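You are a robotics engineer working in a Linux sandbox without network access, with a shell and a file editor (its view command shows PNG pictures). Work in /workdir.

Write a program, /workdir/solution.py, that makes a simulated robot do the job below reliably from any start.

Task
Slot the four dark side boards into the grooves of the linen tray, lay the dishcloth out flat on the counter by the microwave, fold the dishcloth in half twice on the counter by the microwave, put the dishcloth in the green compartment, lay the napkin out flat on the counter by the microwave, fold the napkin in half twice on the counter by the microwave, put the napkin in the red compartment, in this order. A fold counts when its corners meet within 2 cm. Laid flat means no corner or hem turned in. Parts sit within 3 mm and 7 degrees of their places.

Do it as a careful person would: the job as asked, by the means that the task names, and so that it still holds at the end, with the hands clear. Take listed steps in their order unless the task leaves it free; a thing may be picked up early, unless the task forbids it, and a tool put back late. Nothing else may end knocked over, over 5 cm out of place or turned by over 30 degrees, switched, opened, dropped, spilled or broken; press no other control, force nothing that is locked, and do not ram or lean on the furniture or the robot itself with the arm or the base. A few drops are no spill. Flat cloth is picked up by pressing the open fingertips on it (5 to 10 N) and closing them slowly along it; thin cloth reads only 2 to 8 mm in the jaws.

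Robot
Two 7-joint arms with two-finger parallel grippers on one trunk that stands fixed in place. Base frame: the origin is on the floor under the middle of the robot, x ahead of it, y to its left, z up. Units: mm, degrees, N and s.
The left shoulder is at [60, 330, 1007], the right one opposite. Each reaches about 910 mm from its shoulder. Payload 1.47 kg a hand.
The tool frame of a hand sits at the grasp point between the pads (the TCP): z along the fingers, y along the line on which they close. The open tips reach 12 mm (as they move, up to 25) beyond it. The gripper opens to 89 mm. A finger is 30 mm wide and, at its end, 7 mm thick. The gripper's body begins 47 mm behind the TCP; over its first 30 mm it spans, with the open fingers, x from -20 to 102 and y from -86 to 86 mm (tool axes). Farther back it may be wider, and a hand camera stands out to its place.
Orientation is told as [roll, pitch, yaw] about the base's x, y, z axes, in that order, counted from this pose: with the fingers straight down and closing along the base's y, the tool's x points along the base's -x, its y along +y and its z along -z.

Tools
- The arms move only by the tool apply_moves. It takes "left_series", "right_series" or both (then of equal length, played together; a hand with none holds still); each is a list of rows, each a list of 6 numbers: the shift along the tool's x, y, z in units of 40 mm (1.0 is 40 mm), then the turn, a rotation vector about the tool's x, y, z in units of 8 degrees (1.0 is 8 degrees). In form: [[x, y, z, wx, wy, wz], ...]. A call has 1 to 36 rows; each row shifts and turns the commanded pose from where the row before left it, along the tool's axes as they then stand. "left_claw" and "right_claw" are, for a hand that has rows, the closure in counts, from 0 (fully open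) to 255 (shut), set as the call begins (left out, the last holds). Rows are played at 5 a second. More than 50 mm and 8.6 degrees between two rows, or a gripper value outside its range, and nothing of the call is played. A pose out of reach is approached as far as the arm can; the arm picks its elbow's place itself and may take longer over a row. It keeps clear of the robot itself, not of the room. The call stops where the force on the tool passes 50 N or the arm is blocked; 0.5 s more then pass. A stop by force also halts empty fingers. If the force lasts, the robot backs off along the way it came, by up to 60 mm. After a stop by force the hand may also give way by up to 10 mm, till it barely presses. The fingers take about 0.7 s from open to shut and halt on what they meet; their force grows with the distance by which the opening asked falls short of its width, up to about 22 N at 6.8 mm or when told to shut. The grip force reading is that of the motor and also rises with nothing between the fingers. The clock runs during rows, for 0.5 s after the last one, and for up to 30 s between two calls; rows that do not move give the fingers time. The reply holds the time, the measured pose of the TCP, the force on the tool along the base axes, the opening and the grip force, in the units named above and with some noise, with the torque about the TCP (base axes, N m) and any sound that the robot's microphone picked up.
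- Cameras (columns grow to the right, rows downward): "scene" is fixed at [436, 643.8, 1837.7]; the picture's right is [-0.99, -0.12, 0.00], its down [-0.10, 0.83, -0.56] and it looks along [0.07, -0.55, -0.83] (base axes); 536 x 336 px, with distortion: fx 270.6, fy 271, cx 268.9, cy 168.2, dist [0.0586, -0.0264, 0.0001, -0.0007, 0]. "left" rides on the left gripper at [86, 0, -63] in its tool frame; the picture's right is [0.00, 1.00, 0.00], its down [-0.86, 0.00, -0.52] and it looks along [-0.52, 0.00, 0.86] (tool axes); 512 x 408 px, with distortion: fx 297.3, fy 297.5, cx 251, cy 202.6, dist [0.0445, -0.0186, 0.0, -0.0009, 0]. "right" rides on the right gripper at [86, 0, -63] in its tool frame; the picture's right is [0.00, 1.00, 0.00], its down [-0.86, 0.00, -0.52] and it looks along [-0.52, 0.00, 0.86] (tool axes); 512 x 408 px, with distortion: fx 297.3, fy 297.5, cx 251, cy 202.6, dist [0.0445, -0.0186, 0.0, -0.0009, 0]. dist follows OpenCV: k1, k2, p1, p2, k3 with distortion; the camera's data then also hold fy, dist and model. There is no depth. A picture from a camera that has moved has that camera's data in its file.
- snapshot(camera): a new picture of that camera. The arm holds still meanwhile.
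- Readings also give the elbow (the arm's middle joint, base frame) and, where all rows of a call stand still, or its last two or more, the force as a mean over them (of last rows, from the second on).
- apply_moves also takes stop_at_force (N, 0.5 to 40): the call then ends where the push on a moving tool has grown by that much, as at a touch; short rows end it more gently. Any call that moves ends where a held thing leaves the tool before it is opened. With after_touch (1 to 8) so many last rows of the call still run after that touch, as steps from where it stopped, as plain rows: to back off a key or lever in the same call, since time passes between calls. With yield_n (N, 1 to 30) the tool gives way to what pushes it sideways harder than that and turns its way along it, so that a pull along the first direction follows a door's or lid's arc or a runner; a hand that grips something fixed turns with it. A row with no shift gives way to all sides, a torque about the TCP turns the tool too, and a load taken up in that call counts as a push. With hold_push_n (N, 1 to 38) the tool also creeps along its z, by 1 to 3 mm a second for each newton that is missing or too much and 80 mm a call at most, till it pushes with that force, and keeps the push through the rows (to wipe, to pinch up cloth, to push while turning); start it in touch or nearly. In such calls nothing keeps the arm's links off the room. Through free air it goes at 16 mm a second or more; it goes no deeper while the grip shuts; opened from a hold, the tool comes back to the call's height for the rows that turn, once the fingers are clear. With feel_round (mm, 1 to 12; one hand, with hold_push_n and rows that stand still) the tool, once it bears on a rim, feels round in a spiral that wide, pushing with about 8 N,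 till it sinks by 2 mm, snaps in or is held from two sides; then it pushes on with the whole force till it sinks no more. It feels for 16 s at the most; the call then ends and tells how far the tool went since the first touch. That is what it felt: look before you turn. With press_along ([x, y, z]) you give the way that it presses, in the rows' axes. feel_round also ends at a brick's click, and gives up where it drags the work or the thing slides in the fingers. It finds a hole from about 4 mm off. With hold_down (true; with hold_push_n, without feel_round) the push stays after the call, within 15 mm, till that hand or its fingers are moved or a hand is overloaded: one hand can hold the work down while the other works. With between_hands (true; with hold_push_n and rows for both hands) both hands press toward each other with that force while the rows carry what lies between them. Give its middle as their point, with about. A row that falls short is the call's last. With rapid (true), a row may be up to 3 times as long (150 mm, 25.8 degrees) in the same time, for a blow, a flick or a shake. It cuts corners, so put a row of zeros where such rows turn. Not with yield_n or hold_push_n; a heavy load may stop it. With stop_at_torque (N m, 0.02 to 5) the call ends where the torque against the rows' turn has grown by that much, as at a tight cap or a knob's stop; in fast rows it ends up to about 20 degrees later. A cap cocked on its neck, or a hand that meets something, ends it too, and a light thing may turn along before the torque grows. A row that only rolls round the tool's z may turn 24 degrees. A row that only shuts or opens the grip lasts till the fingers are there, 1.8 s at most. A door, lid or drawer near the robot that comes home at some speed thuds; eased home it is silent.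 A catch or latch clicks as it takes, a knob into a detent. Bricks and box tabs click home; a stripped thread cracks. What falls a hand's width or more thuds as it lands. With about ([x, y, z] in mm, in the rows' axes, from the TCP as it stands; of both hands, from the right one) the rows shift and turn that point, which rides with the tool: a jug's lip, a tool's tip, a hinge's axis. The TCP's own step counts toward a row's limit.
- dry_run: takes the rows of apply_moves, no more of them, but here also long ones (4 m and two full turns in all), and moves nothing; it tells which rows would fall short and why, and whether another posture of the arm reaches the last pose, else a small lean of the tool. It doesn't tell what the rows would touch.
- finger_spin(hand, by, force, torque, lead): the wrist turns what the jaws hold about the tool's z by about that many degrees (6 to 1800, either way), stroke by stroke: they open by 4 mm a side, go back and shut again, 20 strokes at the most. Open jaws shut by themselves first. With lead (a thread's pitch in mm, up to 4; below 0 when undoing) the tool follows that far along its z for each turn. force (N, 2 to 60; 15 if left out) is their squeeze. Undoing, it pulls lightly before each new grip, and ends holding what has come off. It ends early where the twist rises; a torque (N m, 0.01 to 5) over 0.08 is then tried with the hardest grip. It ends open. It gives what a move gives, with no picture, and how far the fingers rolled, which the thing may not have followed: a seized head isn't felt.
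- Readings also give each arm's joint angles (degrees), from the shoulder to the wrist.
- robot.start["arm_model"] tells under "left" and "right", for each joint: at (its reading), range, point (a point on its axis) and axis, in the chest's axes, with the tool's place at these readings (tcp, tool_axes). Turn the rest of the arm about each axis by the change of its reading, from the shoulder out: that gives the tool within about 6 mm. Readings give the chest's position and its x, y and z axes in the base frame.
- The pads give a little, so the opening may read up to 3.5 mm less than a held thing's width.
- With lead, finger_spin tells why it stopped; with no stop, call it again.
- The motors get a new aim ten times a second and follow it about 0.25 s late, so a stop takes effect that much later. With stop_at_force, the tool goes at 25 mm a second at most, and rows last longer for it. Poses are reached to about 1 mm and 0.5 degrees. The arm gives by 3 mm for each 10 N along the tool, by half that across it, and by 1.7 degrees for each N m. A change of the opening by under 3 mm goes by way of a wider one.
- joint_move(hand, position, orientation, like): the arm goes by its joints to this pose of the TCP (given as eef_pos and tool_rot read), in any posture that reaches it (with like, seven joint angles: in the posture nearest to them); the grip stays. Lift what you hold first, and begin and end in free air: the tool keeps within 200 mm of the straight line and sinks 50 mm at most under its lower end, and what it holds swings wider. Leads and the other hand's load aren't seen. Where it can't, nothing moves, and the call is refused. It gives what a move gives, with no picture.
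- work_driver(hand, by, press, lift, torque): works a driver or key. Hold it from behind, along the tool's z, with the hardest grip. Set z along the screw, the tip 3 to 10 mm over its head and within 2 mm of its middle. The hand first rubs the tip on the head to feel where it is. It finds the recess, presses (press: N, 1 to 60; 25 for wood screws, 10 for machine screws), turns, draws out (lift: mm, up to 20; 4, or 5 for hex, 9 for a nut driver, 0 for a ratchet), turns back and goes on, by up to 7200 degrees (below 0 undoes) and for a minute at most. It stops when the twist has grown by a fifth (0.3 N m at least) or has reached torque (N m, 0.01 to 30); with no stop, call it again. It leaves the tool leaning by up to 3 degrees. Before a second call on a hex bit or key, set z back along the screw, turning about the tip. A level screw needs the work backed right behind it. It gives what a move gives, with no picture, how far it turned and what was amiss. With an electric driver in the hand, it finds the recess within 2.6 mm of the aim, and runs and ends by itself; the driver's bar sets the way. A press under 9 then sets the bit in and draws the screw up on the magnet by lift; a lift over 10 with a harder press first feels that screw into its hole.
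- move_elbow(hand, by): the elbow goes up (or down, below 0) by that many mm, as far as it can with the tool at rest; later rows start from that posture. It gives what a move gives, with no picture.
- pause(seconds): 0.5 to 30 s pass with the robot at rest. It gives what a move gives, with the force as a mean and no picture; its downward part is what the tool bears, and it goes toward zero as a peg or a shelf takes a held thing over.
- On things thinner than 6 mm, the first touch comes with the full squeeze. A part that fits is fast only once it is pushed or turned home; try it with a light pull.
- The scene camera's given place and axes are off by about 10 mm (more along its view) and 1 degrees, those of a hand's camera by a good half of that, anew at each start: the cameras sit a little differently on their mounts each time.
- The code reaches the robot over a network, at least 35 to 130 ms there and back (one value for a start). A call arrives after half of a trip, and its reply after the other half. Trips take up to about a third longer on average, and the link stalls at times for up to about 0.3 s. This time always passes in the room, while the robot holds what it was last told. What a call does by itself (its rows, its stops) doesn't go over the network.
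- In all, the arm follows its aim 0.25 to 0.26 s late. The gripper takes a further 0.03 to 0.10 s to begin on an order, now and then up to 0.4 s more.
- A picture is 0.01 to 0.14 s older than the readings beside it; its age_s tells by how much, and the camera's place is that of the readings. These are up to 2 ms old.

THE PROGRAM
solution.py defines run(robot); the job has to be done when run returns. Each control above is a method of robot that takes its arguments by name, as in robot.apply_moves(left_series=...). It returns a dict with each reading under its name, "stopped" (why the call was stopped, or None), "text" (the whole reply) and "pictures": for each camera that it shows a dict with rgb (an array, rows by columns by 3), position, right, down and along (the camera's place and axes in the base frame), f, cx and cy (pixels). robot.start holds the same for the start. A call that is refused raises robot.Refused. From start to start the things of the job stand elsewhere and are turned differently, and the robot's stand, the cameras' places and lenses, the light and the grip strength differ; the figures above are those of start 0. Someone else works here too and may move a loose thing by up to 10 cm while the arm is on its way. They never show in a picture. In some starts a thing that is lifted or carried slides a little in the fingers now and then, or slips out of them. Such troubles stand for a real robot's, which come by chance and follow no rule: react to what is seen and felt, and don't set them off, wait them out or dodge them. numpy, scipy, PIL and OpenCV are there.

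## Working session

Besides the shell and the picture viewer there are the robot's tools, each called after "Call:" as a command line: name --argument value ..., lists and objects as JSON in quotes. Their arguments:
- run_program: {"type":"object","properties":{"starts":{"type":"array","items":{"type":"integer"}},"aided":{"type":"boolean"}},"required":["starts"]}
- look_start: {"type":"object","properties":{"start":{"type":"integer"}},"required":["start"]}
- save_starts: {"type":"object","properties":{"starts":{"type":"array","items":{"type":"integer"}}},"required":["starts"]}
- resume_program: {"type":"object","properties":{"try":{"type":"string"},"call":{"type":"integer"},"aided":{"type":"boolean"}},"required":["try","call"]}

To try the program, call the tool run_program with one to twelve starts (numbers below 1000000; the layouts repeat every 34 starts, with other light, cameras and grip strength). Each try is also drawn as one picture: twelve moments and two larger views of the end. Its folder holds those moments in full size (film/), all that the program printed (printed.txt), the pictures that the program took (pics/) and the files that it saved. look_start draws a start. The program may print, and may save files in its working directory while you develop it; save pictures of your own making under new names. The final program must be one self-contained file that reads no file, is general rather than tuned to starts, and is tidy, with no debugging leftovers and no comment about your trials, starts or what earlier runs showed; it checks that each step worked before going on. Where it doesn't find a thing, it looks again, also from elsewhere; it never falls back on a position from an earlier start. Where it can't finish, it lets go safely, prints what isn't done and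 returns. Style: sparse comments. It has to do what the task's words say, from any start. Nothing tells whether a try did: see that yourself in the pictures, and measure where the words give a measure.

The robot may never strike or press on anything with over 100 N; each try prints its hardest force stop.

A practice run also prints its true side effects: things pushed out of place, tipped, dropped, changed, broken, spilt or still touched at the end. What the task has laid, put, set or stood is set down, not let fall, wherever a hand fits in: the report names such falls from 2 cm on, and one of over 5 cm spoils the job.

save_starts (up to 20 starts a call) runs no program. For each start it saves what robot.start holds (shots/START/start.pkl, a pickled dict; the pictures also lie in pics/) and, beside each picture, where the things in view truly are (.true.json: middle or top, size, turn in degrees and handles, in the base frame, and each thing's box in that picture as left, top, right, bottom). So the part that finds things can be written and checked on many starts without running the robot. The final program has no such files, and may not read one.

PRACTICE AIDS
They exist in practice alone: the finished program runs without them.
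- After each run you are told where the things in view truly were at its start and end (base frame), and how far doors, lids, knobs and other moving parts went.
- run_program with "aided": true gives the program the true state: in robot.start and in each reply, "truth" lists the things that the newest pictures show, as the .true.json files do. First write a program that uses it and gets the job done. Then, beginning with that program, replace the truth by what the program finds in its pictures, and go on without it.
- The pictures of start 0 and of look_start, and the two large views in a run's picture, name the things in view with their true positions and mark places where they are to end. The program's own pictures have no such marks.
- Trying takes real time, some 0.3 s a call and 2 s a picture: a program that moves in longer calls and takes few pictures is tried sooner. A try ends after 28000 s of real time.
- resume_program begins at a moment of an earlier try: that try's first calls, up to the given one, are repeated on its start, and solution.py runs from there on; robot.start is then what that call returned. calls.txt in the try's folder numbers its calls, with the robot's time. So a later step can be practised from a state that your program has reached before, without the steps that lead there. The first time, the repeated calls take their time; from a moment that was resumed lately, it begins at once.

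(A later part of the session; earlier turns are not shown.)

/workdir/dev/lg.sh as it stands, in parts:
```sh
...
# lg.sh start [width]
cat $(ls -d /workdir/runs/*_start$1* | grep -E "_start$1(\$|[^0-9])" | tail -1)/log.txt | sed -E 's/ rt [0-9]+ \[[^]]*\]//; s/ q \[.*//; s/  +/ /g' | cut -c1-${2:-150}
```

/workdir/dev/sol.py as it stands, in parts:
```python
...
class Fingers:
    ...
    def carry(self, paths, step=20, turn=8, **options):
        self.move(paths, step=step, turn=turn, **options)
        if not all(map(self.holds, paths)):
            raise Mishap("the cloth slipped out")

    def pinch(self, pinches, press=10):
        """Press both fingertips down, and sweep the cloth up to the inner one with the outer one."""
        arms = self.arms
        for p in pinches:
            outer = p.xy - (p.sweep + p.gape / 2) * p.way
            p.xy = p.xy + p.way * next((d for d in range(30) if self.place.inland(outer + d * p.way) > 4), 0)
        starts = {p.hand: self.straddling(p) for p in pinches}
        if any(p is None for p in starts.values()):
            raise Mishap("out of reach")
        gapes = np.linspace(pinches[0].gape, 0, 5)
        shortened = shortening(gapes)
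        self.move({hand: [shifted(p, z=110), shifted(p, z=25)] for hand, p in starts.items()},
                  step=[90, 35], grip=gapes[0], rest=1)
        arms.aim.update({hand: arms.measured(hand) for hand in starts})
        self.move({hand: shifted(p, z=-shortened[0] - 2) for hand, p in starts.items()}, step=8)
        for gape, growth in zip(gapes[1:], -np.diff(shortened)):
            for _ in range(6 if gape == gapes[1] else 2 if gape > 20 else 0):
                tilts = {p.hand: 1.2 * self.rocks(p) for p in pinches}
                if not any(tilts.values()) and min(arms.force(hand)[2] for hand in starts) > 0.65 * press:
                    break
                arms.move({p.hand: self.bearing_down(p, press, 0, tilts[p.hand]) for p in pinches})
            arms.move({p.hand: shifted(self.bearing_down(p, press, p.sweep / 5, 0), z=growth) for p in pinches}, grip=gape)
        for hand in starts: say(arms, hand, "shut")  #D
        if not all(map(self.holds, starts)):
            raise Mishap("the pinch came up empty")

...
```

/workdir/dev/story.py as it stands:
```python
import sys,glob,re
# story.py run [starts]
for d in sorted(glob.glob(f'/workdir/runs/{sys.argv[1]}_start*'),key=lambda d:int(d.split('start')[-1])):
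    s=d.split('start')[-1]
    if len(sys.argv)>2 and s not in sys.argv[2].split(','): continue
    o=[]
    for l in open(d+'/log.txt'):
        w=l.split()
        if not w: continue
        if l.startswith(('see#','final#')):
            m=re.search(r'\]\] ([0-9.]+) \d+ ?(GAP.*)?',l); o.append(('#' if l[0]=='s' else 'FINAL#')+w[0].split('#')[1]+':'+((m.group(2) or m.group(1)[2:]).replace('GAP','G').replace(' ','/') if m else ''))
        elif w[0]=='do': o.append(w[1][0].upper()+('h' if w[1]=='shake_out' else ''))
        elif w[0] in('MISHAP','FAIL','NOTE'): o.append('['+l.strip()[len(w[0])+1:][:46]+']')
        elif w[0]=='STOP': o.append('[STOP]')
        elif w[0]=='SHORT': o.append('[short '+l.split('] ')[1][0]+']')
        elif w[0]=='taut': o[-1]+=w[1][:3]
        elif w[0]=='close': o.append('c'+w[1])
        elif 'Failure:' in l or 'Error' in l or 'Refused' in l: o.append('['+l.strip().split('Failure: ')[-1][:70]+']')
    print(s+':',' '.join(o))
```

Call:
run_program --starts '[69,71,72,73,74,76,77,82,84,89,98,101]' --aided true

```text
start 69: the program ran to its end; ended at 636 s after 398 calls; force stops 0; side effects: none; picture: runs/056_start69/film.png
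truly, at the start (base frame, mm): side board middle [502.0, -380.0, 942.0], turned -3.0 degrees; side board middle [500.0, -414.0, 942.0], turned -3.0 degrees; side board middle [498.0, -448.0, 942.0], turned -3.0 degrees; side board middle [496.0, -482.0, 942.0], turned -3.0 degrees; dishcloth middle [631.0, 150.0, 929.0], its own corners [[591.0, 243.0, 929.0], [699.0, 179.0, 911.0], [693.0, 146.0, 920.0], [516.0, 171.0, 911.0]], 26% lying open; counter by the microwave top [630.0, 250.0, 910.0], turned -90.0 degrees; green compartment top [502.0, -242.0, 926.0], turned -90.0 degrees; napkin middle [775.0, 393.0, 933.0], its own corners [[786.0, 369.0, 911.0], [751.0, 288.0, 913.0], [796.0, 324.0, 911.0], [776.0, 477.0, 911.0]], 20% lying open; red compartment top [502.0, -48.0, 926.0], turned -90.0 degrees; linen tray middle [505.0, -145.0, 933.0], turned -90.0 degrees
truly, at the end (base frame, mm): side board middle [597.0, -243.0, 942.0], turned 90.0 degrees; side board middle [599.0, -49.0, 942.0], turned 89.0 degrees; side board middle [502.0, 49.0, 942.0], turned -1.0 degrees; side board middle [498.0, -339.0, 942.0], turned -1.0 degrees; dishcloth middle [487.0, -241.0, 931.0], its own corners [[418.0, -174.0, 934.0], [421.0, -175.0, 936.0], [422.0, -169.0, 937.0], [421.0, -175.0, 932.0]], 25% lying open; counter by the microwave top [630.0, 250.0, 910.0], turned -90.0 degrees; green compartment top [500.0, -242.0, 926.0], turned -91.0 degrees; napkin middle [486.0, -45.0, 929.0], its own corners [[475.0, 29.0, 931.0], [413.0, 23.0, 929.0], [412.0, 21.0, 928.0], [412.0, 20.0, 927.0]], 27% lying open; red compartment top [502.0, -48.0, 926.0], turned -91.0 degrees; slotted rack middle [499.0, -432.0, 918.0], turned -93.0 degrees; linen tray middle [504.0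, -145.0, 933.0], turned -91.0 degrees; cheddar strip middle [457.0, -572.0, 920.0], turned -2.0 degrees; cheddar strip middle [553.0, -572.0, 920.0], turned 2.0 degrees; bread slice middle [710.0, -113.0, 928.0]; ham strip middle [457.0, -644.0, 921.0], turned -2.0 degrees; ham strip middle [553.0, -644.0, 921.0], turned 2.0 degrees
truly, parts that move: microwave power dial turns from 0 (shut) to 180 (open) degrees: 180 at the start, 180 to 180 on the way, 180 at the end; middle cabinet drawer slides from 0 (shut) to 475 (open) mm: 0 at the start, 0 to 0 on the way, 0 at the end; microwave timer dial turns from 0 (shut) to 300 (open) degrees: 0 at the start, 0 to 0 on the way, 0 at the end; left cabinet drawer slides from 0 (shut) to 475 (open) mm: 0 at the start, 0 to 0 on the way, 0 at the end; microwave door turns from 0 (shut) to 100 (open) degrees: 0 at the start, 0 to 0 on the way, 0 at the end

start 71: the program ran to its end; ended at 902 s after 579 calls; force stops 0; side effects: none; picture: runs/056_start71/film.png
truly, at the start (base frame, mm): side board middle [530.0, -336.0, 942.0], turned 5.0 degrees; side board middle [533.0, -370.0, 942.0], turned 5.0 degrees; side board middle [536.0, -404.0, 942.0], turned 5.0 degrees; side board middle [539.0, -438.0, 942.0], turned 5.0 degrees; dishcloth middle [681.0, 200.0, 929.0], its own corners [[641.0, 293.0, 929.0], [749.0, 229.0, 911.0], [743.0, 196.0, 920.0], [566.0, 221.0, 911.0]], 26% lying open; counter by the microwave top [680.0, 300.0, 910.0], turned -90.0 degrees; green compartment top [552.0, -192.0, 926.0], turned -90.0 degrees; napkin middle [825.0, 443.0, 933.0], its own corners [[836.0, 419.0, 911.0], [801.0, 338.0, 913.0], [846.0, 374.0, 911.0], [826.0, 527.0, 911.0]], 20%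 lying open; red compartment top [552.0, 2.0, 926.0], turned -90.0 degrees; linen tray middle [555.0, -95.0, 933.0], turned -90.0 degrees
truly, at the end (base frame, mm): side board middle [648.0, -195.0, 942.0], turned 90.0 degrees; side board middle [649.0, 1.0, 942.0], turned 90.0 degrees; side board middle [554.0, 98.0, 942.0], turned 0.0 degrees; side board middle [550.0, -291.0, 942.0], turned 0.0 degrees; dishcloth middle [526.0, -192.0, 932.0], its own corners [[459.0, -142.0, 957.0], [461.0, -145.0, 957.0], [459.0, -125.0, 935.0], [469.0, -131.0, 930.0]], 26% lying open; counter by the microwave top [680.0, 300.0, 910.0], turned -90.0 degrees; green compartment top [551.0, -193.0, 926.0], turned -90.0 degrees; napkin middle [539.0, 3.0, 929.0], its own corners [[471.0, 70.0, 935.0], [466.0, 67.0, 930.0], [463.0, 62.0, 930.0], [465.0, 65.0, 930.0]], 26% lying open; red compartment top [552.0, 1.0, 926.0], turned -90.0 degrees; slotted rack middle [535.0, -391.0, 918.0], turned -85.0 degrees; linen tray middle [554.0, -96.0, 933.0], turned -90.0 degrees; cheddar strip middle [507.0, -522.0, 920.0], turned -2.0 degrees; cheddar strip middle [603.0, -522.0, 920.0], turned 2.0 degrees; ham strip middle [507.0, -594.0, 921.0], turned -2.0 degrees; bread slice middle [760.0, -63.0, 928.0]; ham strip middle [603.0, -594.0, 921.0], turned 2.0 degrees
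truly, parts that move: microwave power dial turns from 0 (shut) to 180 (open) degrees: 180 at the start, 180 to 180 on the way, 180 at the end; middle cabinet drawer slides from 0 (shut) to 475 (open) mm: 0 at the start, 0 to 0 on the way, 0 at the end; microwave timer dial turns from 0 (shut) to 300 (open) degrees: 0 at the start, 0 to 0 on the way, 0 at the end; left cabinet drawer slides from 0 (shut) to 475 (open) mm: 0 at the start, 0 to 0 on the way, 0 at the end; microwave door turns from 0 (shut) to 100 (open) degrees: 0 at the start, 0 to 0 on the way, 0 at the end; microwave turntable turns from 0 (shut) to 90 (open) degrees: 0 at the start, 0 to 0 on the way, 0 at the end

start 72: the program ran to its end; ended at 743 s after 466 calls; force stops 0; side effects: none; picture: runs/056_start72/film.png
truly, at the start (base frame, mm): side board middle [505.0, -384.0, 942.0], turned 2.0 degrees; side board middle [506.0, -417.0, 942.0], turned 2.0 degrees; side board middle [508.0, -451.0, 942.0], turned 2.0 degrees; side board middle [509.0, -485.0, 942.0], turned 2.0 degrees; dishcloth middle [631.0, 150.0, 929.0], its own corners [[591.0, 243.0, 929.0], [699.0, 179.0, 911.0], [693.0, 146.0, 920.0], [516.0, 171.0, 911.0]], 26% lying open; counter by the microwave top [630.0, 250.0, 910.0], turned -90.0 degrees; green compartment top [502.0, -242.0, 926.0], turned -90.0 degrees; napkin middle [775.0, 393.0, 933.0], its own corners [[786.0, 369.0, 911.0], [751.0, 288.0, 913.0], [796.0, 324.0, 911.0], [776.0, 477.0, 911.0]], 20% lying open; red compartment top [502.0, -48.0, 926.0], turned -90.0 degrees; ham strip middle [457.0, -644.0, 921.0], turned -2.0 degrees; cheddar strip middle [457.0, -572.0, 920.0], turned -2.0 degrees; tomato slice middle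 [457.0, -716.0, 921.0], turned -2.0 degrees; filling tray middle [505.0, -680.0, 914.0], turned -90.0 degrees; mozzarella slice middle [457.0, -788.0, 921.0], turned -2.0 degrees; ham strip middle [553.0, -644.0, 921.0], turned 2.0 degrees; cheddar strip middle [553.0, -572.0, 920.0], turned 2.0 degrees
truly, at the end (base frame, mm): side board middle [599.0, -245.0, 942.0], turned 90.0 degrees; side board middle [600.0, -48.0, 942.0], turned 90.0 degrees; side board middle [503.0, 47.0, 942.0], turned 0.0 degrees; side board middle [502.0, -341.0, 942.0], turned 0.0 degrees; dishcloth middle [488.0, -237.0, 930.0], its own corners [[413.0, -175.0, 927.0], [413.0, -177.0, 929.0], [416.0, -175.0, 932.0], [420.0, -173.0, 932.0]], 27% lying open; counter by the microwave top [630.0, 250.0, 910.0], turned -90.0 degrees; green compartment top [502.0, -243.0, 926.0], turned -90.0 degrees; napkin middle [484.0, -43.0, 929.0], its own corners [[414.0, 18.0, 947.0], [413.0, 15.0, 944.0], [409.0, 16.0, 945.0], [414.0, 19.0, 941.0]], 26% lying open; red compartment top [502.0, -49.0, 926.0], turned -90.0 degrees; slotted rack middle [507.0, -428.0, 918.0], turned -88.0 degrees; linen tray middle [505.0, -146.0, 933.0], turned -90.0 degrees; cheddar strip middle [457.0, -572.0, 920.0], turned -2.0 degrees; cheddar strip middle [553.0, -572.0, 920.0], turned 2.0 degrees; bread slice middle [710.0, -113.0, 928.0]; ham strip middle [457.0, -644.0, 921.0], turned -2.0 degrees; ham strip middle [553.0, -644.0, 921.0], turned 2.0 degrees
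truly, parts that move: microwave power dial turns from 0 (shut) to 180 (open) degrees: 180 at the start, 180 to 180 on the way, 180 at the end; microwave timer dial turns from 0 (shut) to 300 (open) degrees: 0 at the start, 0 to 0 on the way, 0 at the end; microwave door turns from 0 (shut) to 100 (open) degrees: 0 at the start, 0 to 0 on the way, 0 at the end; left cabinet drawer slides from 0 (shut) to 475 (open) mm: 0 at the start, 0 to 0 on the way, 0 at the end

start 73: the program ran to its end; ended at 752 s after 488 calls; force stops 0; side effects: none; picture: runs/056_start73/film.png
truly, at the start (base frame, mm): side board middle [451.0, -331.0, 942.0], turned 4.0 degrees; side board middle [454.0, -365.0, 942.0], turned 4.0 degrees; side board middle [456.0, -399.0, 942.0], turned 4.0 degrees; side board middle [458.0, -432.0, 942.0], turned 4.0 degrees; dishcloth middle [581.0, 200.0, 929.0], its own corners [[541.0, 293.0, 929.0], [648.0, 229.0, 911.0], [643.0, 196.0, 920.0], [466.0, 221.0, 911.0]], 26% lying open; counter by the microwave top [580.0, 300.0, 910.0], turned -90.0 degrees; green compartment top [452.0, -192.0, 926.0], turned -90.0 degrees; napkin middle [725.0, 443.0, 933.0], its own corners [[736.0, 419.0, 911.0], [701.0, 338.0, 913.0], [746.0, 374.0, 911.0], [726.0, 527.0, 911.0]], 20% lying open; red compartment top [452.0, 2.0, 926.0], turned -90.0 degrees; linen tray middle [455.0, -95.0, 933.0], turned -90.0 degrees; slotted rack middle [455.0, -382.0, 918.0], turned -86.0 degrees; bread slice middle [660.0, -63.0, 928.0]; bread slice middle [662.0, -219.0, 928.0]
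truly, at the end (base frame, mm): side board middle [548.0, -193.0, 942.0], turned 90.0 degrees; side board middle [547.0, 3.0, 942.0], turned 90.0 degrees; side board middle [451.0, 99.0, 942.0], turned 0.0 degrees; side board middle [451.0, -288.0, 942.0], turned 0.0 degrees; dishcloth middle [428.0, -189.0, 931.0], its own corners [[361.0, -132.0, 945.0], [359.0, -132.0, 948.0], [359.0, -122.0, 931.0], [359.0, -126.0, 938.0]], 26% lying open; counter by the microwave top [580.0, 300.0, 910.0], turned -90.0 degrees; green compartment top [451.0, -192.0, 926.0], turned -90.0 degrees; napkin middle [439.0, 8.0, 929.0], its own corners [[365.0, 74.0, 932.0], [365.0, 72.0, 928.0], [361.0, 70.0, 928.0], [361.0, 71.0, 927.0]], 27% lying open; red compartment top [451.0, 2.0, 926.0], turned -90.0 degrees; slotted rack middle [455.0, -383.0, 918.0], turned -86.0 degrees; linen tray middle [454.0, -95.0, 933.0], turned -90.0 degrees; cheddar strip middle [503.0, -522.0, 920.0], turned 2.0 degrees; cheddar strip middle [407.0, -522.0, 920.0], turned -2.0 degrees; ham strip middle [503.0, -594.0, 921.0], turned 2.0 degrees; ham strip middle [407.0, -594.0, 921.0], turned -2.0 degrees; bread slice middle [660.0, -63.0, 928.0]
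truly, parts that move: left cabinet drawer slides from 0 (shut) to 475 (open) mm: 0 at the start, 0 to 0 on the way, 0 at the end; microwave door turns from 0 (shut) to 100 (open) degrees: 0 at the start, 0 to 0 on the way, 0 at the end; microwave power dial turns from 0 (shut) to 180 (open) degrees: 180 at the start, 180 to 180 on the way, 180 at the end; microwave timer dial turns from 0 (shut) to 300 (open) degrees: 0 at the start, 0 to 0 on the way, 0 at the end; grill lid turns from 0 (shut) to 90 (open) degrees: -1.3 at the start, -1.3 to -1.3 on the way, -1.3 at the end; middle cabinet drawer slides from 0 (shut) to 475 (open) mm: 0 at the start, 0 to 0 on the way, 0 at the end

start 74: the program ran to its end; ended at 903 s after 600 calls; force stops 0; side effects: none; picture: runs/056_start74/film.png
truly, at the start (base frame, mm): side board middle [489.0, -381.0, 942.0], turned 0.0 degrees; side board middle [489.0, -415.0, 942.0], turned 0.0 degrees; side board middle [489.0, -449.0, 942.0], turned 0.0 degrees; side board middle [489.0, -483.0, 942.0], turned 0.0 degrees; dishcloth middle [631.0, 150.0, 929.0], its own corners [[591.0, 243.0, 929.0], [699.0, 179.0, 911.0], [693.0, 146.0, 920.0], [516.0, 171.0, 911.0]], 26% lying open; counter by the microwave top [630.0, 250.0, 910.0], turned -90.0 degrees; green compartment top [502.0, -242.0, 926.0], turned -90.0 degrees; napkin middle [775.0, 393.0, 933.0], its own corners [[786.0, 369.0, 911.0], [751.0, 288.0, 913.0], [796.0, 324.0, 911.0], [776.0, 477.0, 911.0]], 20% lying open; red compartment top [502.0, -48.0, 926.0], turned -90.0 degrees; linen tray middle [505.0, -145.0, 933.0], turned -90.0 degrees
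truly, at the end (base frame, mm): side board middle [599.0, -244.0, 942.0], turned 90.0 degrees; side board middle [599.0, -48.0, 942.0], turned 90.0 degrees; side board middle [501.0, 45.0, 942.0], turned 0.0 degrees; side board middle [503.0, -339.0, 942.0], turned 0.0 degrees; dishcloth middle [539.0, 265.0, 912.0], its own corners [[680.0, 127.0, 922.0], [676.0, 410.0, 911.0], [397.0, 405.0, 917.0], [400.0, 123.0, 920.0]], 99% lying open; counter by the microwave top [630.0, 250.0, 910.0], turned -90.0 degrees; green compartment top [502.0, -243.0, 926.0], turned -90.0 degrees; napkin middle [775.0, 393.0, 933.0], its own corners [[786.0, 369.0, 911.0], [751.0, 288.0, 913.0], [796.0, 324.0, 911.0], [776.0, 477.0, 911.0]], 20% lying open; red compartment top [501.0, -49.0, 926.0], turned -90.0 degrees; slotted rack middle [489.0, -432.0, 918.0], turned -90.0 degrees; microwave door middle [918.0, 296.0, 1052.0], turned to 0.0 degrees (shut 0.0, open 100.0); cheddar strip middle [457.0, -572.0, 920.0], turned -2.0 degrees; cheddar strip middle [553.0, -572.0, 920.0], turned 2.0 degrees; linen tray middle [504.0, -146.0, 933.0], turned -90.0 degrees; ham strip middle [457.0, -644.0, 921.0], turned -2.0 degrees; ham strip middle [553.0, -644.0, 921.0], turned 2.0 degrees
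truly, parts that move: middle cabinet drawer slides from 0 (shut) to 475 (open) mm: 0 at the start, 0 to 0 on the way, 0 at the end; microwave power dial turns from 0 (shut) to 180 (open) degrees: 180 at the start, 180 to 180 on the way, 180 at the end; microwave timer dial turns from 0 (shut) to 300 (open) degrees: 0 at the start, 0 to 0 on the way, 0 at the end; microwave door turns from 0 (shut) to 100 (open) degrees: 0 at the start, 0 to 0 on the way, 0 at the end; left cabinet drawer slides from 0 (shut) to 475 (open) mm: 0 at the start, 0 to 0 on the way, 0 at the end

start 76: the program ran to its end; ended at 915 s after 601 calls; force stops 0; side effects: none; picture: runs/056_start76/film.png
truly, at the start (base frame, mm): side board middle [531.0, -353.0, 942.0], turned 1.0 degrees; side board middle [532.0, -387.0, 942.0], turned 1.0 degrees; side board middle [532.0, -421.0, 942.0], turned 1.0 degrees; side board middle [533.0, -455.0, 942.0], turned 1.0 degrees; dishcloth middle [681.0, 200.0, 929.0], its own corners [[641.0, 293.0, 929.0], [749.0, 229.0, 911.0], [743.0, 196.0, 920.0], [566.0, 221.0, 911.0]], 26% lying open; counter by the microwave top [680.0, 300.0, 910.0], turned -90.0 degrees; green compartment top [552.0, -192.0, 926.0], turned -90.0 degrees; napkin middle [825.0, 443.0, 933.0], its own corners [[836.0, 419.0, 911.0], [801.0, 338.0, 913.0], [846.0, 374.0, 911.0], [826.0, 527.0, 911.0]], 20% lying open; red compartment top [552.0, 2.0, 926.0], turned -90.0 degrees; linen tray middle [555.0, -95.0, 933.0], turned -90.0 degrees; slotted rack middle [532.0, -404.0, 918.0], turned -89.0 degrees
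truly, at the end (base frame, mm): side board middle [647.0, -194.0, 942.0], turned 90.0 degrees; side board middle [648.0, 2.0, 942.0], turned 90.0 degrees; side board middle [551.0, 98.0, 942.0], turned 0.0 degrees; side board middle [552.0, -290.0, 942.0], turned 0.0 degrees; dishcloth middle [651.0, 321.0, 916.0], its own corners [[609.0, 243.0, 922.0], [711.0, 450.0, 914.0], [519.0, 405.0, 911.0], [625.0, 181.0, 911.0]], 57% lying open; counter by the microwave top [680.0, 300.0, 910.0], turned -90.0 degrees; green compartment top [551.0, -193.0, 926.0], turned -90.0 degrees; napkin middle [825.0, 443.0, 933.0], its own corners [[836.0, 419.0, 911.0], [801.0, 338.0, 913.0], [846.0, 374.0, 911.0], [826.0, 527.0, 911.0]], 20% lying open; red compartment top [550.0, 1.0, 926.0], turned -90.0 degrees; microwave power dial middle [940.0, 116.0, 1105.0], turned to 180.0 degrees (shut 0.0, open 180.0); microwave timer dial middle [940.0, 116.0, 1008.0], turned to 0.0 degrees (shut 0.0, open 300.0); microwave door middle [968.0, 346.0, 1052.0], turned to 0.0 degrees (shut 0.0, open 100.0); bread slice middle [760.0, -63.0, 928.0]; ham slice middle [871.0, -61.0, 923.0]; linen tray middle [554.0, -96.0, 933.0], turned -90.0 degrees; plastic board middle [820.0, -140.0, 915.0], turned -90.0 degrees
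truly, parts that move: microwave power dial turns from 0 (shut) to 180 (open) degrees: 180 at the start, 180 to 180 on the way, 180 at the end; microwave timer dial turns from 0 (shut) to 300 (open) degrees: 0 at the start, 0 to 0 on the way, 0 at the end; microwave door turns from 0 (shut) to 100 (open) degrees: 0 at the start, 0 to 0 on the way, 0 at the end; left cabinet drawer slides from 0 (shut) to 475 (open) mm: 0 at the start, 0 to 0 on the way, 0 at the end

start 77: the program ran to its end; ended at 926 s after 626 calls; force stops 0; side effects: none; picture: runs/056_start77/film.png
truly, at the start (base frame, mm): side board middle [516.0, -386.0, 942.0], turned 3.0 degrees; side board middle [517.0, -420.0, 942.0], turned 3.0 degrees; side board middle [519.0, -454.0, 942.0], turned 3.0 degrees; side board middle [521.0, -488.0, 942.0], turned 3.0 degrees; dishcloth middle [631.0, 150.0, 929.0], its own corners [[591.0, 243.0, 929.0], [699.0, 179.0, 911.0], [693.0, 146.0, 920.0], [516.0, 171.0, 911.0]], 26% lying open; counter by the microwave top [630.0, 250.0, 910.0], turned -90.0 degrees; green compartment top [502.0, -242.0, 926.0], turned -90.0 degrees; napkin middle [775.0, 393.0, 933.0], its own corners [[786.0, 369.0, 911.0], [751.0, 288.0, 913.0], [796.0, 324.0, 911.0], [776.0, 477.0, 911.0]], 20% lying open; red compartment top [502.0, -48.0, 926.0], turned -90.0 degrees; linen tray middle [505.0, -145.0, 933.0], turned -90.0 degrees; slotted rack middle [518.0, -437.0, 918.0], turned -87.0 degrees
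truly, at the end (base frame, mm): side board middle [598.0, -245.0, 942.0], turned 90.0 degrees; side board middle [599.0, -49.0, 942.0], turned 90.0 degrees; side board middle [502.0, 48.0, 942.0], turned -1.0 degrees; side board middle [501.0, -340.0, 942.0], turned 0.0 degrees; dishcloth middle [605.0, 311.0, 919.0], its own corners [[675.0, 136.0, 911.0], [492.0, 317.0, 914.0], [609.0, 356.0, 918.0], [496.0, 320.0, 929.0]], 38% lying open; counter by the microwave top [630.0, 250.0, 910.0], turned -90.0 degrees; green compartment top [501.0, -243.0, 926.0], turned -90.0 degrees; napkin middle [775.0, 393.0, 933.0], its own corners [[786.0, 369.0, 911.0], [751.0, 288.0, 913.0], [796.0, 324.0, 911.0], [776.0, 477.0, 911.0]], 20% lying open; red compartment top [502.0, -49.0, 926.0], turned -90.0 degrees; microwave door middle [918.0, 296.0, 1052.0], turned to 0.0 degrees (shut 0.0, open 100.0); bread slice middle [710.0, -113.0, 928.0]; ham slice middle [821.0, -111.0, 923.0]; linen tray middle [504.0, -146.0, 933.0], turned -90.0 degrees; plastic board middle [770.0, -190.0, 915.0], turned -90.0 degrees; bread slice middle [712.0, -269.0, 928.0]
truly, parts that move: microwave door turns from 0 (shut) to 100 (open) degrees: 0 at the start, 0 to 0 on the way, 0 at the end; left cabinet drawer slides from 0 (shut) to 475 (open) mm: 0 at the start, 0 to 0 on the way, 0 at the end

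start 82: the program ran to its end; ended at 909 s after 587 calls; force stops 0; side effects: none; picture: runs/056_start82/film.png
truly, at the start (base frame, mm): side board middle [454.0, -439.0, 942.0], turned 5.0 degrees; side board middle [457.0, -473.0, 942.0], turned 5.0 degrees; side board middle [460.0, -507.0, 942.0], turned 5.0 degrees; side board middle [463.0, -540.0, 942.0], turned 5.0 degrees; dishcloth middle [581.0, 100.0, 929.0], its own corners [[541.0, 193.0, 929.0], [648.0, 129.0, 911.0], [643.0, 96.0, 920.0], [466.0, 121.0, 911.0]], 26% lying open; counter by the microwave top [580.0, 200.0, 910.0], turned -90.0 degrees; green compartment top [452.0, -292.0, 926.0], turned -90.0 degrees; napkin middle [725.0, 343.0, 933.0], its own corners [[736.0, 319.0, 911.0], [701.0, 238.0, 913.0], [746.0, 274.0, 911.0], [726.0, 427.0, 911.0]], 20% lying open; red compartment top [452.0, -98.0, 926.0], turned -90.0 degrees; linen tray middle [455.0, -195.0, 933.0], turned -90.0 degrees; left cabinet drawer middle [542.0, 155.0, 778.0], slid to 0.0 (shut 0.0, open 475.0); bread slice middle [660.0, -163.0, 928.0]
truly, at the end (base frame, mm): side board middle [550.0, -293.0, 942.0], turned 90.0 degrees; side board middle [549.0, -98.0, 942.0], turned 90.0 degrees; side board middle [452.0, -2.0, 942.0], turned 0.0 degrees; side board middle [454.0, -390.0, 942.0], turned 0.0 degrees; dishcloth middle [432.0, -294.0, 930.0], its own corners [[361.0, -233.0, 939.0], [361.0, -233.0, 941.0], [366.0, -228.0, 927.0], [361.0, -232.0, 934.0]], 26% lying open; counter by the microwave top [580.0, 200.0, 910.0], turned -90.0 degrees; green compartment top [453.0, -293.0, 926.0], turned -90.0 degrees; napkin middle [565.0, 231.0, 918.0], its own corners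 [[470.0, 119.0, 911.0], [593.0, 72.0, 911.0], [578.0, 358.0, 911.0], [565.0, 370.0, 910.0]], 47% lying open; red compartment top [453.0, -99.0, 926.0], turned -90.0 degrees; microwave power dial middle [840.0, 16.0, 1105.0], turned to 180.0 degrees (shut 0.0, open 180.0); slotted rack middle [458.0, -490.0, 918.0], turned -85.0 degrees; microwave door middle [868.0, 246.0, 1052.0], turned to 0.0 degrees (shut 0.0, open 100.0); linen tray middle [456.0, -196.0, 933.0], turned -90.0 degrees; bread slice middle [662.0, -319.0, 928.0]; cheddar strip middle [503.0, -622.0, 920.0], turned 2.0 degrees; cheddar strip middle [407.0, -622.0, 920.0], turned -2.0 degrees
truly, parts that move: left cabinet drawer slides from 0 (shut) to 475 (open) mm: 0 at the start, 0 to 0 on the way, 0 at the end; microwave power dial turns from 0 (shut) to 180 (open) degrees: 180 at the start, 180 to 180 on the way, 180 at the end; microwave door turns from 0 (shut) to 100 (open) degrees: 0 at the start, 0 to 0 on the way, 0 at the end; microwave timer dial turns from 0 (shut) to 300 (open) degrees: 0 at the start, 0 to 0 on the way, 0 at the end

start 84: the program ran to its end; ended at 910 s after 577 calls; force stops 0; side effects: none; picture: runs/056_start84/film.png
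truly, at the start (base frame, mm): side board middle [497.0, -388.0, 942.0], turned 0.0 degrees; side board middle [497.0, -422.0, 942.0], turned 0.0 degrees; side board middle [497.0, -456.0, 942.0], turned 0.0 degrees; side board middle [496.0, -490.0, 942.0], turned 0.0 degrees; dishcloth middle [631.0, 150.0, 929.0], its own corners [[591.0, 243.0, 929.0], [699.0, 179.0, 911.0], [693.0, 146.0, 920.0], [516.0, 171.0, 911.0]], 26% lying open; counter by the microwave top [630.0, 250.0, 910.0], turned -90.0 degrees; green compartment top [502.0, -242.0, 926.0], turned -90.0 degrees; napkin middle [775.0, 393.0, 933.0], its own corners [[786.0, 369.0, 911.0], [751.0, 288.0, 913.0], [796.0, 324.0, 911.0], [776.0, 477.0, 911.0]], 20% lying open; red compartment top [502.0, -48.0, 926.0], turned -90.0 degrees; linen tray middle [505.0, -145.0, 933.0], turned -90.0 degrees; slotted rack middle [497.0, -439.0, 918.0], turned -90.0 degrees
truly, at the end (base frame, mm): side board middle [515.0, -377.0, 923.0], turned 2.0 degrees; side board middle [497.0, -454.0, 929.0], turned 0.0 degrees; side board middle [600.0, -242.0, 942.0], turned 90.0 degrees; side board middle [599.0, -47.0, 942.0], turned 90.0 degrees; dishcloth middle [489.0, -241.0, 931.0], its own corners [[413.0, -186.0, 937.0], [425.0, -173.0, 940.0], [424.0, -175.0, 946.0], [421.0, -183.0, 936.0]], 27% lying open; counter by the microwave top [630.0, 250.0, 910.0], turned -90.0 degrees; green compartment top [502.0, -242.0, 926.0], turned -90.0 degrees; napkin middle [489.0, -42.0, 928.0], its own corners [[417.0, 25.0, 934.0], [416.0, 22.0, 927.0], [410.0, 18.0, 928.0], [410.0, 18.0, 927.0]], 27% lying open; red compartment top [502.0, -48.0, 926.0], turned -90.0 degrees; slotted rack middle [498.0,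 -455.0, 918.0], turned -88.0 degrees; linen tray middle [505.0, -145.0, 933.0], turned -90.0 degrees; cheddar strip middle [457.0, -572.0, 920.0], turned -2.0 degrees; cheddar strip middle [553.0, -572.0, 920.0], turned 2.0 degrees; bread slice middle [710.0, -113.0, 928.0]; ham strip middle [457.0, -644.0, 921.0], turned -2.0 degrees; ham strip middle [553.0, -644.0, 921.0], turned 2.0 degrees
truly, parts that move: microwave power dial turns from 0 (shut) to 180 (open) degrees: 180 at the start, 180 to 180 on the way, 180 at the end; microwave door turns from 0 (shut) to 100 (open) degrees: 0 at the start, 0 to 0 on the way, 0 at the end; left cabinet drawer slides from 0 (shut) to 475 (open) mm: 0 at the start, 0 to 0 on the way, 0 at the end; middle cabinet drawer slides from 0 (shut) to 475 (open) mm: 0 at the start, 0 to 0 on the way, 0 at the end; microwave timer dial turns from 0 (shut) to 300 (open) degrees: 0 at the start, 0 to 0 on the way, 0 at the end

start 89: the program ran to its end; ended at 922 s after 620 calls; force stops 0; side effects: none; picture: runs/056_start89/film.png
truly, at the start (base frame, mm): side board middle [505.0, -385.0, 942.0], turned 2.0 degrees; side board middle [507.0, -419.0, 942.0], turned 2.0 degrees; side board middle [508.0, -453.0, 942.0], turned 2.0 degrees; side board middle [510.0, -487.0, 942.0], turned 2.0 degrees; dishcloth middle [631.0, 150.0, 929.0], its own corners [[591.0, 243.0, 929.0], [698.0, 179.0, 911.0], [693.0, 146.0, 920.0], [516.0, 171.0, 911.0]], 26% lying open; counter by the microwave top [630.0, 250.0, 910.0], turned -90.0 degrees; green compartment top [502.0, -242.0, 926.0], turned -90.0 degrees; napkin middle [775.0, 393.0, 933.0], its own corners [[786.0, 369.0, 911.0], [751.0,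 288.0, 913.0], [796.0, 324.0, 911.0], [776.0, 477.0, 911.0]], 20% lying open; red compartment top [502.0, -48.0, 926.0], turned -90.0 degrees; linen tray middle [505.0, -145.0, 933.0], turned -90.0 degrees; slotted rack middle [508.0, -436.0, 918.0], turned -88.0 degrees
truly, at the end (base frame, mm): side board middle [598.0, -245.0, 942.0], turned 90.0 degrees; side board middle [599.0, -49.0, 942.0], turned 90.0 degrees; side board middle [503.0, 47.0, 942.0], turned 0.0 degrees; side board middle [509.0, -488.0, 942.0], turned 2.0 degrees; dishcloth middle [531.0, 267.0, 912.0], its own corners [[668.0, 404.0, 927.0], [671.0, 143.0, 911.0], [397.0, 125.0, 921.0], [393.0, 399.0, 920.0]], 95% lying open; counter by the microwave top [630.0, 250.0, 910.0], turned -90.0 degrees; green compartment top [501.0, -244.0, 926.0], turned -90.0 degrees; napkin middle [775.0, 393.0, 933.0], its own corners [[786.0, 369.0, 911.0], [751.0, 288.0, 913.0], [796.0, 324.0, 911.0], [776.0, 477.0, 911.0]], 20% lying open; red compartment top [502.0, -50.0, 926.0], turned -90.0 degrees; microwave power dial middle [890.0, 66.0, 1105.0], turned to 180.0 degrees (shut 0.0, open 180.0); microwave door middle [918.0, 296.0, 1052.0], turned to 0.0 degrees (shut 0.0, open 100.0); bread slice middle [710.0, -113.0, 928.0]; ham slice middle [821.0, -111.0, 923.0]; linen tray middle [505.0, -147.0, 933.0], turned -90.0 degrees; plastic board middle [770.0, -190.0, 915.0], turned -90.0 degrees; bread slice middle [712.0, -269.0, 928.0]
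truly, parts that move: microwave power dial turns from 0 (shut) to 180 (open) degrees: 180 at the start, 180 to 180 on the way, 180 at the end; microwave door turns from 0 (shut) to 100 (open) degrees: 0 at the start, 0 to 0 on the way, 0 at the end; left cabinet drawer slides from 0 (shut) to 475 (open) mm: 0 at the start, 0 to 0 on the way, 0 at the end

start 98: the program ran to its end; ended at 909 s after 564 calls; force stops 0; side effects: none; picture: runs/056_start98/film.png
truly, at the start (base frame, mm): side board middle [452.0, -337.0, 942.0], turned 0.0 degrees; side board middle [452.0, -371.0, 942.0], turned 0.0 degrees; side board middle [452.0, -405.0, 942.0], turned 0.0 degrees; side board middle [453.0, -439.0, 942.0], turned 0.0 degrees; dishcloth middle [581.0, 200.0, 929.0], its own corners [[541.0, 293.0, 929.0], [648.0, 229.0, 911.0], [643.0, 196.0, 920.0], [466.0, 221.0, 911.0]], 26% lying open; counter by the microwave top [580.0, 300.0, 910.0], turned -90.0 degrees; green compartment top [452.0, -192.0, 926.0], turned -90.0 degrees; napkin middle [725.0, 443.0, 933.0], its own corners [[736.0, 419.0, 911.0], [701.0, 338.0, 913.0], [746.0, 374.0, 911.0], [726.0, 527.0, 911.0]], 20% lying open; red compartment top [452.0, 2.0, 926.0], turned -90.0 degrees; linen tray middle [455.0, -95.0, 933.0], turned -90.0 degrees
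truly, at the end (base frame, mm): side board middle [550.0, -193.0, 942.0], turned 90.0 degrees; side board middle [550.0, 2.0, 942.0], turned 90.0 degrees; side board middle [453.0, 98.0, 942.0], turned 0.0 degrees; side board middle [452.0, -289.0, 942.0], turned 0.0 degrees; dishcloth middle [519.0, 269.0, 922.0], its own corners [[608.0, 198.0, 911.0], [447.0, 305.0, 911.0], [469.0, 432.0, 911.0], [588.0, 299.0, 919.0]], 43% lying open; counter by the microwave top [580.0, 300.0, 910.0], turned -90.0 degrees; green compartment top [452.0, -193.0, 926.0], turned -90.0 degrees; napkin middle [725.0, 443.0, 933.0], its own corners [[736.0, 419.0, 911.0], [701.0, 338.0, 913.0], [746.0, 374.0, 911.0], [726.0, 527.0, 911.0]], 20% lying open; red compartment top [453.0, 1.0, 926.0], turned -90.0 degrees; slotted rack middle [452.0, -386.0, 918.0], turned -90.0 degrees; microwave power dial middle [840.0, 117.0, 1105.0], turned to 180.0 degrees (shut 0.0, open 180.0); microwave timer dial middle [840.0, 117.0, 1008.0], turned to 0.0 degrees (shut 0.0, open 300.0); cheddar strip middle [503.0, -522.0, 920.0], turned 2.0 degrees; cheddar strip middle [407.0, -522.0, 920.0], turned -2.0 degrees; bread slice middle [660.0, -63.0, 928.0]; microwave door middle [868.0, 346.0, 1052.0], turned to 0.0 degrees (shut 0.0, open 100.0)
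truly, parts that move: left cabinet drawer slides from 0 (shut) to 475 (open) mm: 0 at the start, 0 to 0 on the way, 0 at the end; microwave door turns from 0 (shut) to 100 (open) degrees: 0 at the start, 0 to 0 on the way, 0 at the end; microwave power dial turns from 0 (shut) to 180 (open) degrees: 180 at the start, 180 to 180 on the way, 180 at the end; microwave timer dial turns from 0 (shut) to 300 (open) degrees: 0 at the start, 0 to 0 on the way, 0 at the end; grill lid turns from 0 (shut) to 90 (open) degrees: -1.3 at the start, -1.3 to -1.3 on the way, -1.3 at the end

start 101: the program ran to its end; ended at 663 s after 412 calls; force stops 0; side effects: none; picture: runs/056_start101/film.png
truly, at the start (base frame, mm): side board middle [516.0, -280.0, 942.0], turned 2.0 degrees; side board middle [517.0, -314.0, 942.0], turned 2.0 degrees; side board middle [518.0, -348.0, 942.0], turned 2.0 degrees; side board middle [520.0, -382.0, 942.0], turned 2.0 degrees; dishcloth middle [631.0, 250.0, 929.0], its own corners [[591.0, 343.0, 929.0], [699.0, 279.0, 911.0], [693.0, 246.0, 920.0], [516.0, 271.0, 911.0]], 26% lying open; counter by the microwave top [630.0, 350.0, 910.0], turned -90.0 degrees; green compartment top [502.0, -142.0, 926.0], turned -90.0 degrees; napkin middle [775.0, 493.0, 933.0], its own corners [[786.0, 469.0, 911.0], [751.0, 388.0, 913.0], [796.0, 424.0, 911.0], [776.0, 577.0, 911.0]], 20% lying open; red compartment top [502.0, 52.0, 926.0], turned -90.0 degrees; linen tray middle [505.0, -45.0, 933.0], turned -90.0 degrees; slotted rack middle [518.0, -331.0, 918.0], turned -88.0 degrees; bread slice middle [712.0, -169.0, 928.0]; left cabinet drawer middle [592.0, 305.0, 778.0], slid to 0.0 (shut 0.0, open 475.0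); cheddar strip middle [457.0, -472.0, 920.0], turned -2.0 degrees; bread slice middle [710.0, -13.0, 928.0]
truly, at the end (base frame, mm): side board middle [599.0, -143.0, 942.0], turned 90.0 degrees; side board middle [598.0, 52.0, 942.0], turned 90.0 degrees; side board middle [501.0, 148.0, 942.0], turned 0.0 degrees; side board middle [503.0, -240.0, 942.0], turned 0.0 degrees; dishcloth middle [495.0, -143.0, 931.0], its own corners [[416.0, -90.0, 933.0], [425.0, -86.0, 935.0], [422.0, -84.0, 938.0], [421.0, -83.0, 931.0]], 26% lying open; counter by the microwave top [630.0, 350.0, 910.0], turned -90.0 degrees; green compartment top [502.0, -142.0, 926.0], turned -90.0 degrees; napkin middle [486.0, 54.0, 929.0], its own corners [[414.0, 121.0, 931.0], [412.0, 117.0, 931.0], [408.0, 118.0, 930.0], [408.0, 117.0, 929.0]], 26% lying open; red compartment top [501.0, 52.0, 926.0], turned -90.0 degrees; cheddar strip middle [457.0, -472.0, 920.0], turned -2.0 degrees; slotted rack middle [518.0, -335.0, 918.0], turned -88.0 degrees; linen tray middle [504.0, -45.0, 933.0], turned -90.0 degrees; cheddar strip middle [553.0, -472.0, 920.0], turned 2.0 degrees; ham strip middle [457.0, -544.0, 921.0], turned -2.0 degrees; ham strip middle [553.0, -544.0, 921.0], turned 2.0 degrees; filling tray middle [505.0, -580.0, 914.0], turned -90.0 degrees
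truly, parts that move: left cabinet drawer slides from 0 (shut) to 475 (open) mm: 0 at the start, 0 to 0 on the way, 0 at the end; microwave power dial turns from 0 (shut) to 180 (open) degrees: 180 at the start, 180 to 180 on the way, 180 at the end; microwave door turns from 0 (shut) to 100 (open) degrees: 0 at the start, 0 to 0 on the way, 0 at the end; middle cabinet drawer slides from 0 (shut) to 475 (open) mm: 0 at the start, 0 to 0 on the way, 0 at the end; microwave timer dial turns from 0 (shut) to 300 (open) degrees: 0 at the start, 0 to 0 on the way, 0 at the end
```

```bash
cd /workdir && python3 dev/story.py 056 | sed 's/ \[STOP\]//g; s/the pinch came up empty/empty/g; s/the cloth slipped out/slip/g'
```

```text
69: #1:26 D #2:70 S301 #3:99 I I #4:00 I I #5:99 #6:G2/7/11 #7:G2/5/7 [31] #9:G4/8 #10:G4/8 [0] [in 0.95 85] FINAL#11:G4/7 #12:20 D #13:28 S291 #14:93 I I #15:98 I I #16:98 #17:G2/5/10 #18:G2/3/9 [0] #20:G4/9 #21:G4/11 [0] [in 0.95 93] FINAL#22:G4/63
71: #1:26 D #2:30 D #3:40 D #4:49 S310 #5:73 D #6:73 S300 #7:98 I I #8:98 I I #9:00 #10:G2/8/11 #11:G2/6/7 [34] #13:G4/12 #14:G4/29 [2351] [a layer was missed] #15:G4/24 [a layer was missed] #16:G4/28 [244] [in 0.90 98] FINAL#17:G4/31 #18:20 D [empty] #19:21 D #20:25 S210 #21:76 S294 #22:95 I I I #23:98 I I #24:00 #25:G2/9/11 #26:G2/6/10 [0] #28:G4/12 #29:G4/12 [a layer was missed] #30:G4/10 #31:G4/14 [0] [in 0.95 91] FINAL#32:G4/12
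72: #1:26 D #2:59 S308 #3:83 S214 #4:82 S300 #5:98 I I #6:99 I I #7:99 #8:G2/5/6 #9:G2/2/3 [0] #11:G4/4 #12:G4/14 [0] [in 0.96 88] FINAL#13:G4/8 #14:20 D #15:28 S206 #16:73 S309 #17:97 I I #18:98 I I I #19:97 #20:G2/9/17 #21:G2/9/17 [0] #23:G4/10 #24:G4/12 [0] [in 0.94 95] FINAL#25:G4/7
73: #1:26 D #2:31 D #3:33 D #4:35 D #5:48 D #6:56 D #7:67 S310 #8:75 S306 #9:96 I I #10:98 I I #11:98 #12:G2/8/12 #13:G2/4/6 [0] #15:G4/16 #16:G4/16 [0] [in 0.93 96] FINAL#17:G4/19 #18:20 D #19:28 S291 #20:91 I I #21:97 I I #22:97 #23:G2/11/14 #24:G2/2/11 [0] #26:G4/7 #27:G4/9 [0] [in 0.95 89] FINAL#28:G4/7
74: #1:26 D #2:30 S274 #3:34 S310 #4:39 D #5:37 S289 #6:71 D #7:73 S303 #8:97 I I #9:99 I I #10:98 #11:G2/7/13 #12:G2/6/9 [0] #14:G4/11 #15:G4/16 [0] [in 0.72 94] #16:25 D #17:28 D #18:32 D #19:29 D #20:32 D #21:32 D #22:32 Sh #23:25 D #24:35 D #25:36 D #26:45 S287 #27:76 S266 #28:79 S300 #29:96 I I I #30:98 I I [time]
76: #1:26 D #2:59 S D #3:65 S D #4:78 S310 #5:97 I I #6:99 I I #7:99 #8:G2/13/23 #9:G2/7/20 [671] [a layer was missed] #10:G2/6/18 [298] #12:G4/52 [untidy 0.85] #13:G4/52 D [empty] #14:G4/53 D #15:G4/52 D #16:G4/60 D #17:G4/52 Sh #18:31 D #19:37 D #20:36 S299 #21:61 D #22:61 S303 #23:62 D #24:62 S302 #25:63 Sh #26:26 D #27:25 D #28:24 D #29:25 S200 #30:23 Sh #31:34 D #32:36 D #33:39 S275 [time]
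77: #1:26 D #2:30 S310 #3:45 S310 #4:41 D #5:42 S310 #6:42 D #7:43 Sh #8:25 D #9:27 D #10:27 D #11:27 D #12:28 D #13:38 D #14:43 S218 #15:71 S301 #16:97 I I #17:99 I I #18:98 #19:G2/14/31 #20:G2/10/32 [1607] [a layer was missed] #21:G2/9/24 [1185] [a layer was missed] #22:G2/8/26 [a layer was missed] #23:G2/7/29 [untidy 0.94] #24:G2/7/29 Sh #25:29 D #26:29 D #27:31 D #28:27 D #29:33 D #30:37 D #31:42 D #32:45 D #33:47 D #34:52 D #35:42 S310 [time]
82: [the board has slid in the fingers] [the board has slid in the fingers] #1:26 D #2:30 D #3:34 D #4:58 S310 #5:77 D #6:77 S310 #7:58 D #8:54 S310 #9:69 S300 #10:98 I I #11:99 I I #12:99 #13:G2/7/11 #14:G2/4/7 [0] #16:G4/13 #17:G4/9 [1786] [a layer was missed] #18:G4/14 [1557] [a layer was missed] #19:G4/18 [0] [in 0.95 94] FINAL#20:G4/15 #21:20 D #22:28 S205 #23:65 S294 #24:97 I I #25:98 I I #26:98 [short l] [short r] [the left hand fell short] #27:G2/5/24 D #28:G2/22/31 S308 #29:47 S [short l] [short r] [the left hand fell short] [time]
84: [boards a side board could not be picked up] #1:26 D #2:30 D #3:33 S310 #4:77 S301 #5:81 S304 #6:97 I I #7:99 I I #8:00 #9:G2/8/8 #10:G2/5/8 [0] #12:G4/16 #13:G4/17 [0] [in 0.93 92] FINAL#14:G4/17 #15:20 D #16:28 S276 #17:95 I I #18:97 I I #19:97 #20:G2/7/19 #21:G2/5/13 [0] #23:G4/11 #24:G4/14 [0] [in 0.95 91] FINAL#25:G4/12
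89: [boards the linen tray keeps moving] #1:26 D #2:59 S282 #3:76 D #4:79 S310 #5:99 I I #6:99 I I #7:00 #8:G2/8/11 #9:G2/2/6 [0] #11:G4/7 #12:G4/20 [517] [a layer was missed] #13:G4/16 [1613] [a layer was missed] #14:G4/18 [1020] [a layer was missed] #15:G4/18 [untidy 0.94] #16:G4/18 Sh #17:28 D #18:29 D #19:34 D #20:34 D #21:33 D [empty] #22:34 D [short l] #23:33 Sh #24:28 D #25:27 D #26:27 D #27:27 D #28:28 Sh #29:26 D #30:35 D #31:32 D #32:38 S302 #33:83 D #34:69 S243 #35:89 S299 [time]
98: #1:26 D #2:30 D #3:33 S310 #4:80 S301 #5:98 I I #6:99 I I #7:99 [short r] #8:G2/7/11 #9:G2/6/15 [0] #11:G4/22 [untidy 0.91] #12:G4/22 Sh #13:33 D #14:32 D #15:32 D #16:37 D #17:36 D #18:37 S S196 #19:53 S301 #20:56 D #21:58 S246 #22:58 S289 #23:60 D #24:62 S254 #25:54 S310 #26:55 S310 #27:57 Sh [empty] #28:56 Sh #29:23 D #30:G4/86 D #31:27 D #32:34 D [time]
101: [the board has slid in the fingers] #1:26 D #2:72 S303 #3:95 I I #4:98 I I #5:00 #6:G2/7/7 #7:G2/4/5 [0] #9:G4/9 #10:G4/11 [0] [in 0.94 84] FINAL#11:G4/10 #12:20 D #13:28 S289 #14:92 I I #15:97 I I #16:98 #17:G2/4/8 #18:G2/2/7 [0] #20:G4/5 #21:G4/10 [0] [in 0.95 91] FINAL#22:G4/7
```

```bash
cd /workdir && sed -n '1,/BOARDS/p' runs/056_start84/log.txt | grep -vE "^(corner|slid|calib)" | sed -E 's/ q \[.*//; s/ rt [0-9]+//' | cut -c1-150 | head -50; echo; sed -n '1,/BOARDS/p' runs/056_start89/log.txt | grep -E "^(calib|tray|offset|FAIL)" | cut -c1-150
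```

```text
  board 0.98 [497.1, -488.4] 0.00
  board 0.95 [497.3, -421.2] -1.00
  board 0.93 [497.7, -455.2] -1.00
  board 0.92 [498.1, -388.4] 0.00
  board 0.46 [618.7, -310.1] 87.00
closeup [0.0, 1.2]
  board 0.97 [497.1, -487.4] 0.00
  board 0.96 [497.1, -454.4] 0.00
  board 0.82 [497.1, -428.4] 0.00
  board 0.49 [617.6, -312.1] 87.00
closeup [16.5, 5.0]
  board 0.94 [499.5, -503.6] 2.00
  board 0.93 [498.5, -474.6] 2.00
closeup [0.3, -1.5]
  board 0.91 [499.5, -503.6] 2.00
  board 0.88 [498.6, -476.6] 2.00
  board 0.49 [518.1, -417.4] 0.00
closeup [-1.2, -2.0]
  board 0.93 [500.5, -504.6] 2.00
  board 0.90 [498.6, -476.6] 2.00
  board 0.49 [519.1, -417.4] 0.00
  board 0.46 [617.5, -315.1] 87.00
closeup [-1.5, -0.8]
  board 0.90 [500.5, -503.6] 2.00
  board 0.78 [498.5, -475.6] 2.00
closeup [0.7, 2.0]
offset [-0.5, 0.1] grasp [5.3, 5.0] inhand [6.8, 1.0]
regripped r t 109.90 [599.5, -235.6, 985.6, -92.5, 0.8, 19.7] F [-0.5, -0.4, -0.4] w 6.00 27.10
offset [-0.1, 0.2] grasp [6.8, 3.8] inhand [6.0, 1.2]
down [ 0.6  0.7  0.  -0.   0.  -0.3] r t 123.40 [599.5, -235.9, 974.6, -90.0, -0.0, 19.7] F [-0.7, -0.9, 4.8] w 6.00 27.50
pressed -1.8 r t 128.90 [599.5, -240.9, 996.7, -90.0, -0.0, 19.7] F [0.1, -0.7, 0.8] w 0.10 22.20
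tray [505.0, -144.3] 0.06
closeup [-0.5, -1.3]
offset [0.6, 0.4] grasp [5.9, 3.9] inhand [6.2, 2.3]
regripped r t 149.80 [599.0, -40.6, 987.3, -87.4, -0.8, 20.2] F [-0.1, 1.0, -0.4] w 6.20 27.50
offset [0.1, 0.4] grasp [6.2, 5.5] inhand [5.7, 1.0]
down [-0.  -0.3 -0.3 -0.  -0.2  0.1] r t 163.50 [598.9, -41.0, 976.0, -90.0, -0.2, 20.1] F [-0.8, -1.0, 5.1] w 6.20 27.40
pressed -1.7 r t 169.20 [599.7, -45.7, 996.8, -89.9, -0.3, 20.2] F [-0.7, -0.2, 0.4] w 0.00 22.20
tray [505.0, -144.1] 0.07
  board 0.83 [512.4, -421.9] 0.00
  board 0.62 [598.9, -213.8] -89.00
  board 0.52 [665.8, -220.1] 85.00
  board 0.51 [599.4, -334.9] -90.00
  board 0.48 [658.0, -344.0] 88.00
closeup None
  board 0.69 [515.4, -420.9] 0.00
  board 0.59 [600.9, -218.0] 89.00
  board 0.51 [665.5, -224.1] 85.00
  board 0.48 [599.4, -338.9] -90.00
  board 0.45 [657.9, -346.0] 88.00

calib left 11 [503.7, -144.8] 926.94 0.02 [-0.5, 2.3, -4.0, -0.2, 0.3, 0.2] 0.26
calib right 12 [502.9, -145.5] 926.90 0.05 [1.8, -0.2, -1.4, -0.2, -0.1, -0.0] 0.21
offset [-0.2, -0.7] grasp [5.4, 4.4] inhand [5.2, -0.7]
tray [502.5, -145.9] -0.07
offset [0.5, -1.1] grasp [4.5, 4.0] inhand [4.3, -0.7]
tray [503.2, -147.0] -0.26
offset [-0.8, -0.4] grasp [7.1, 3.1] inhand [7.6, -0.3]
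tray [502.5, -147.2] -0.24
tray [502.6, -147.3] -0.23
tray [502.6, -147.1] -0.23
tray [502.7, -147.1] -0.24
FAIL boards the linen tray keeps moving
```

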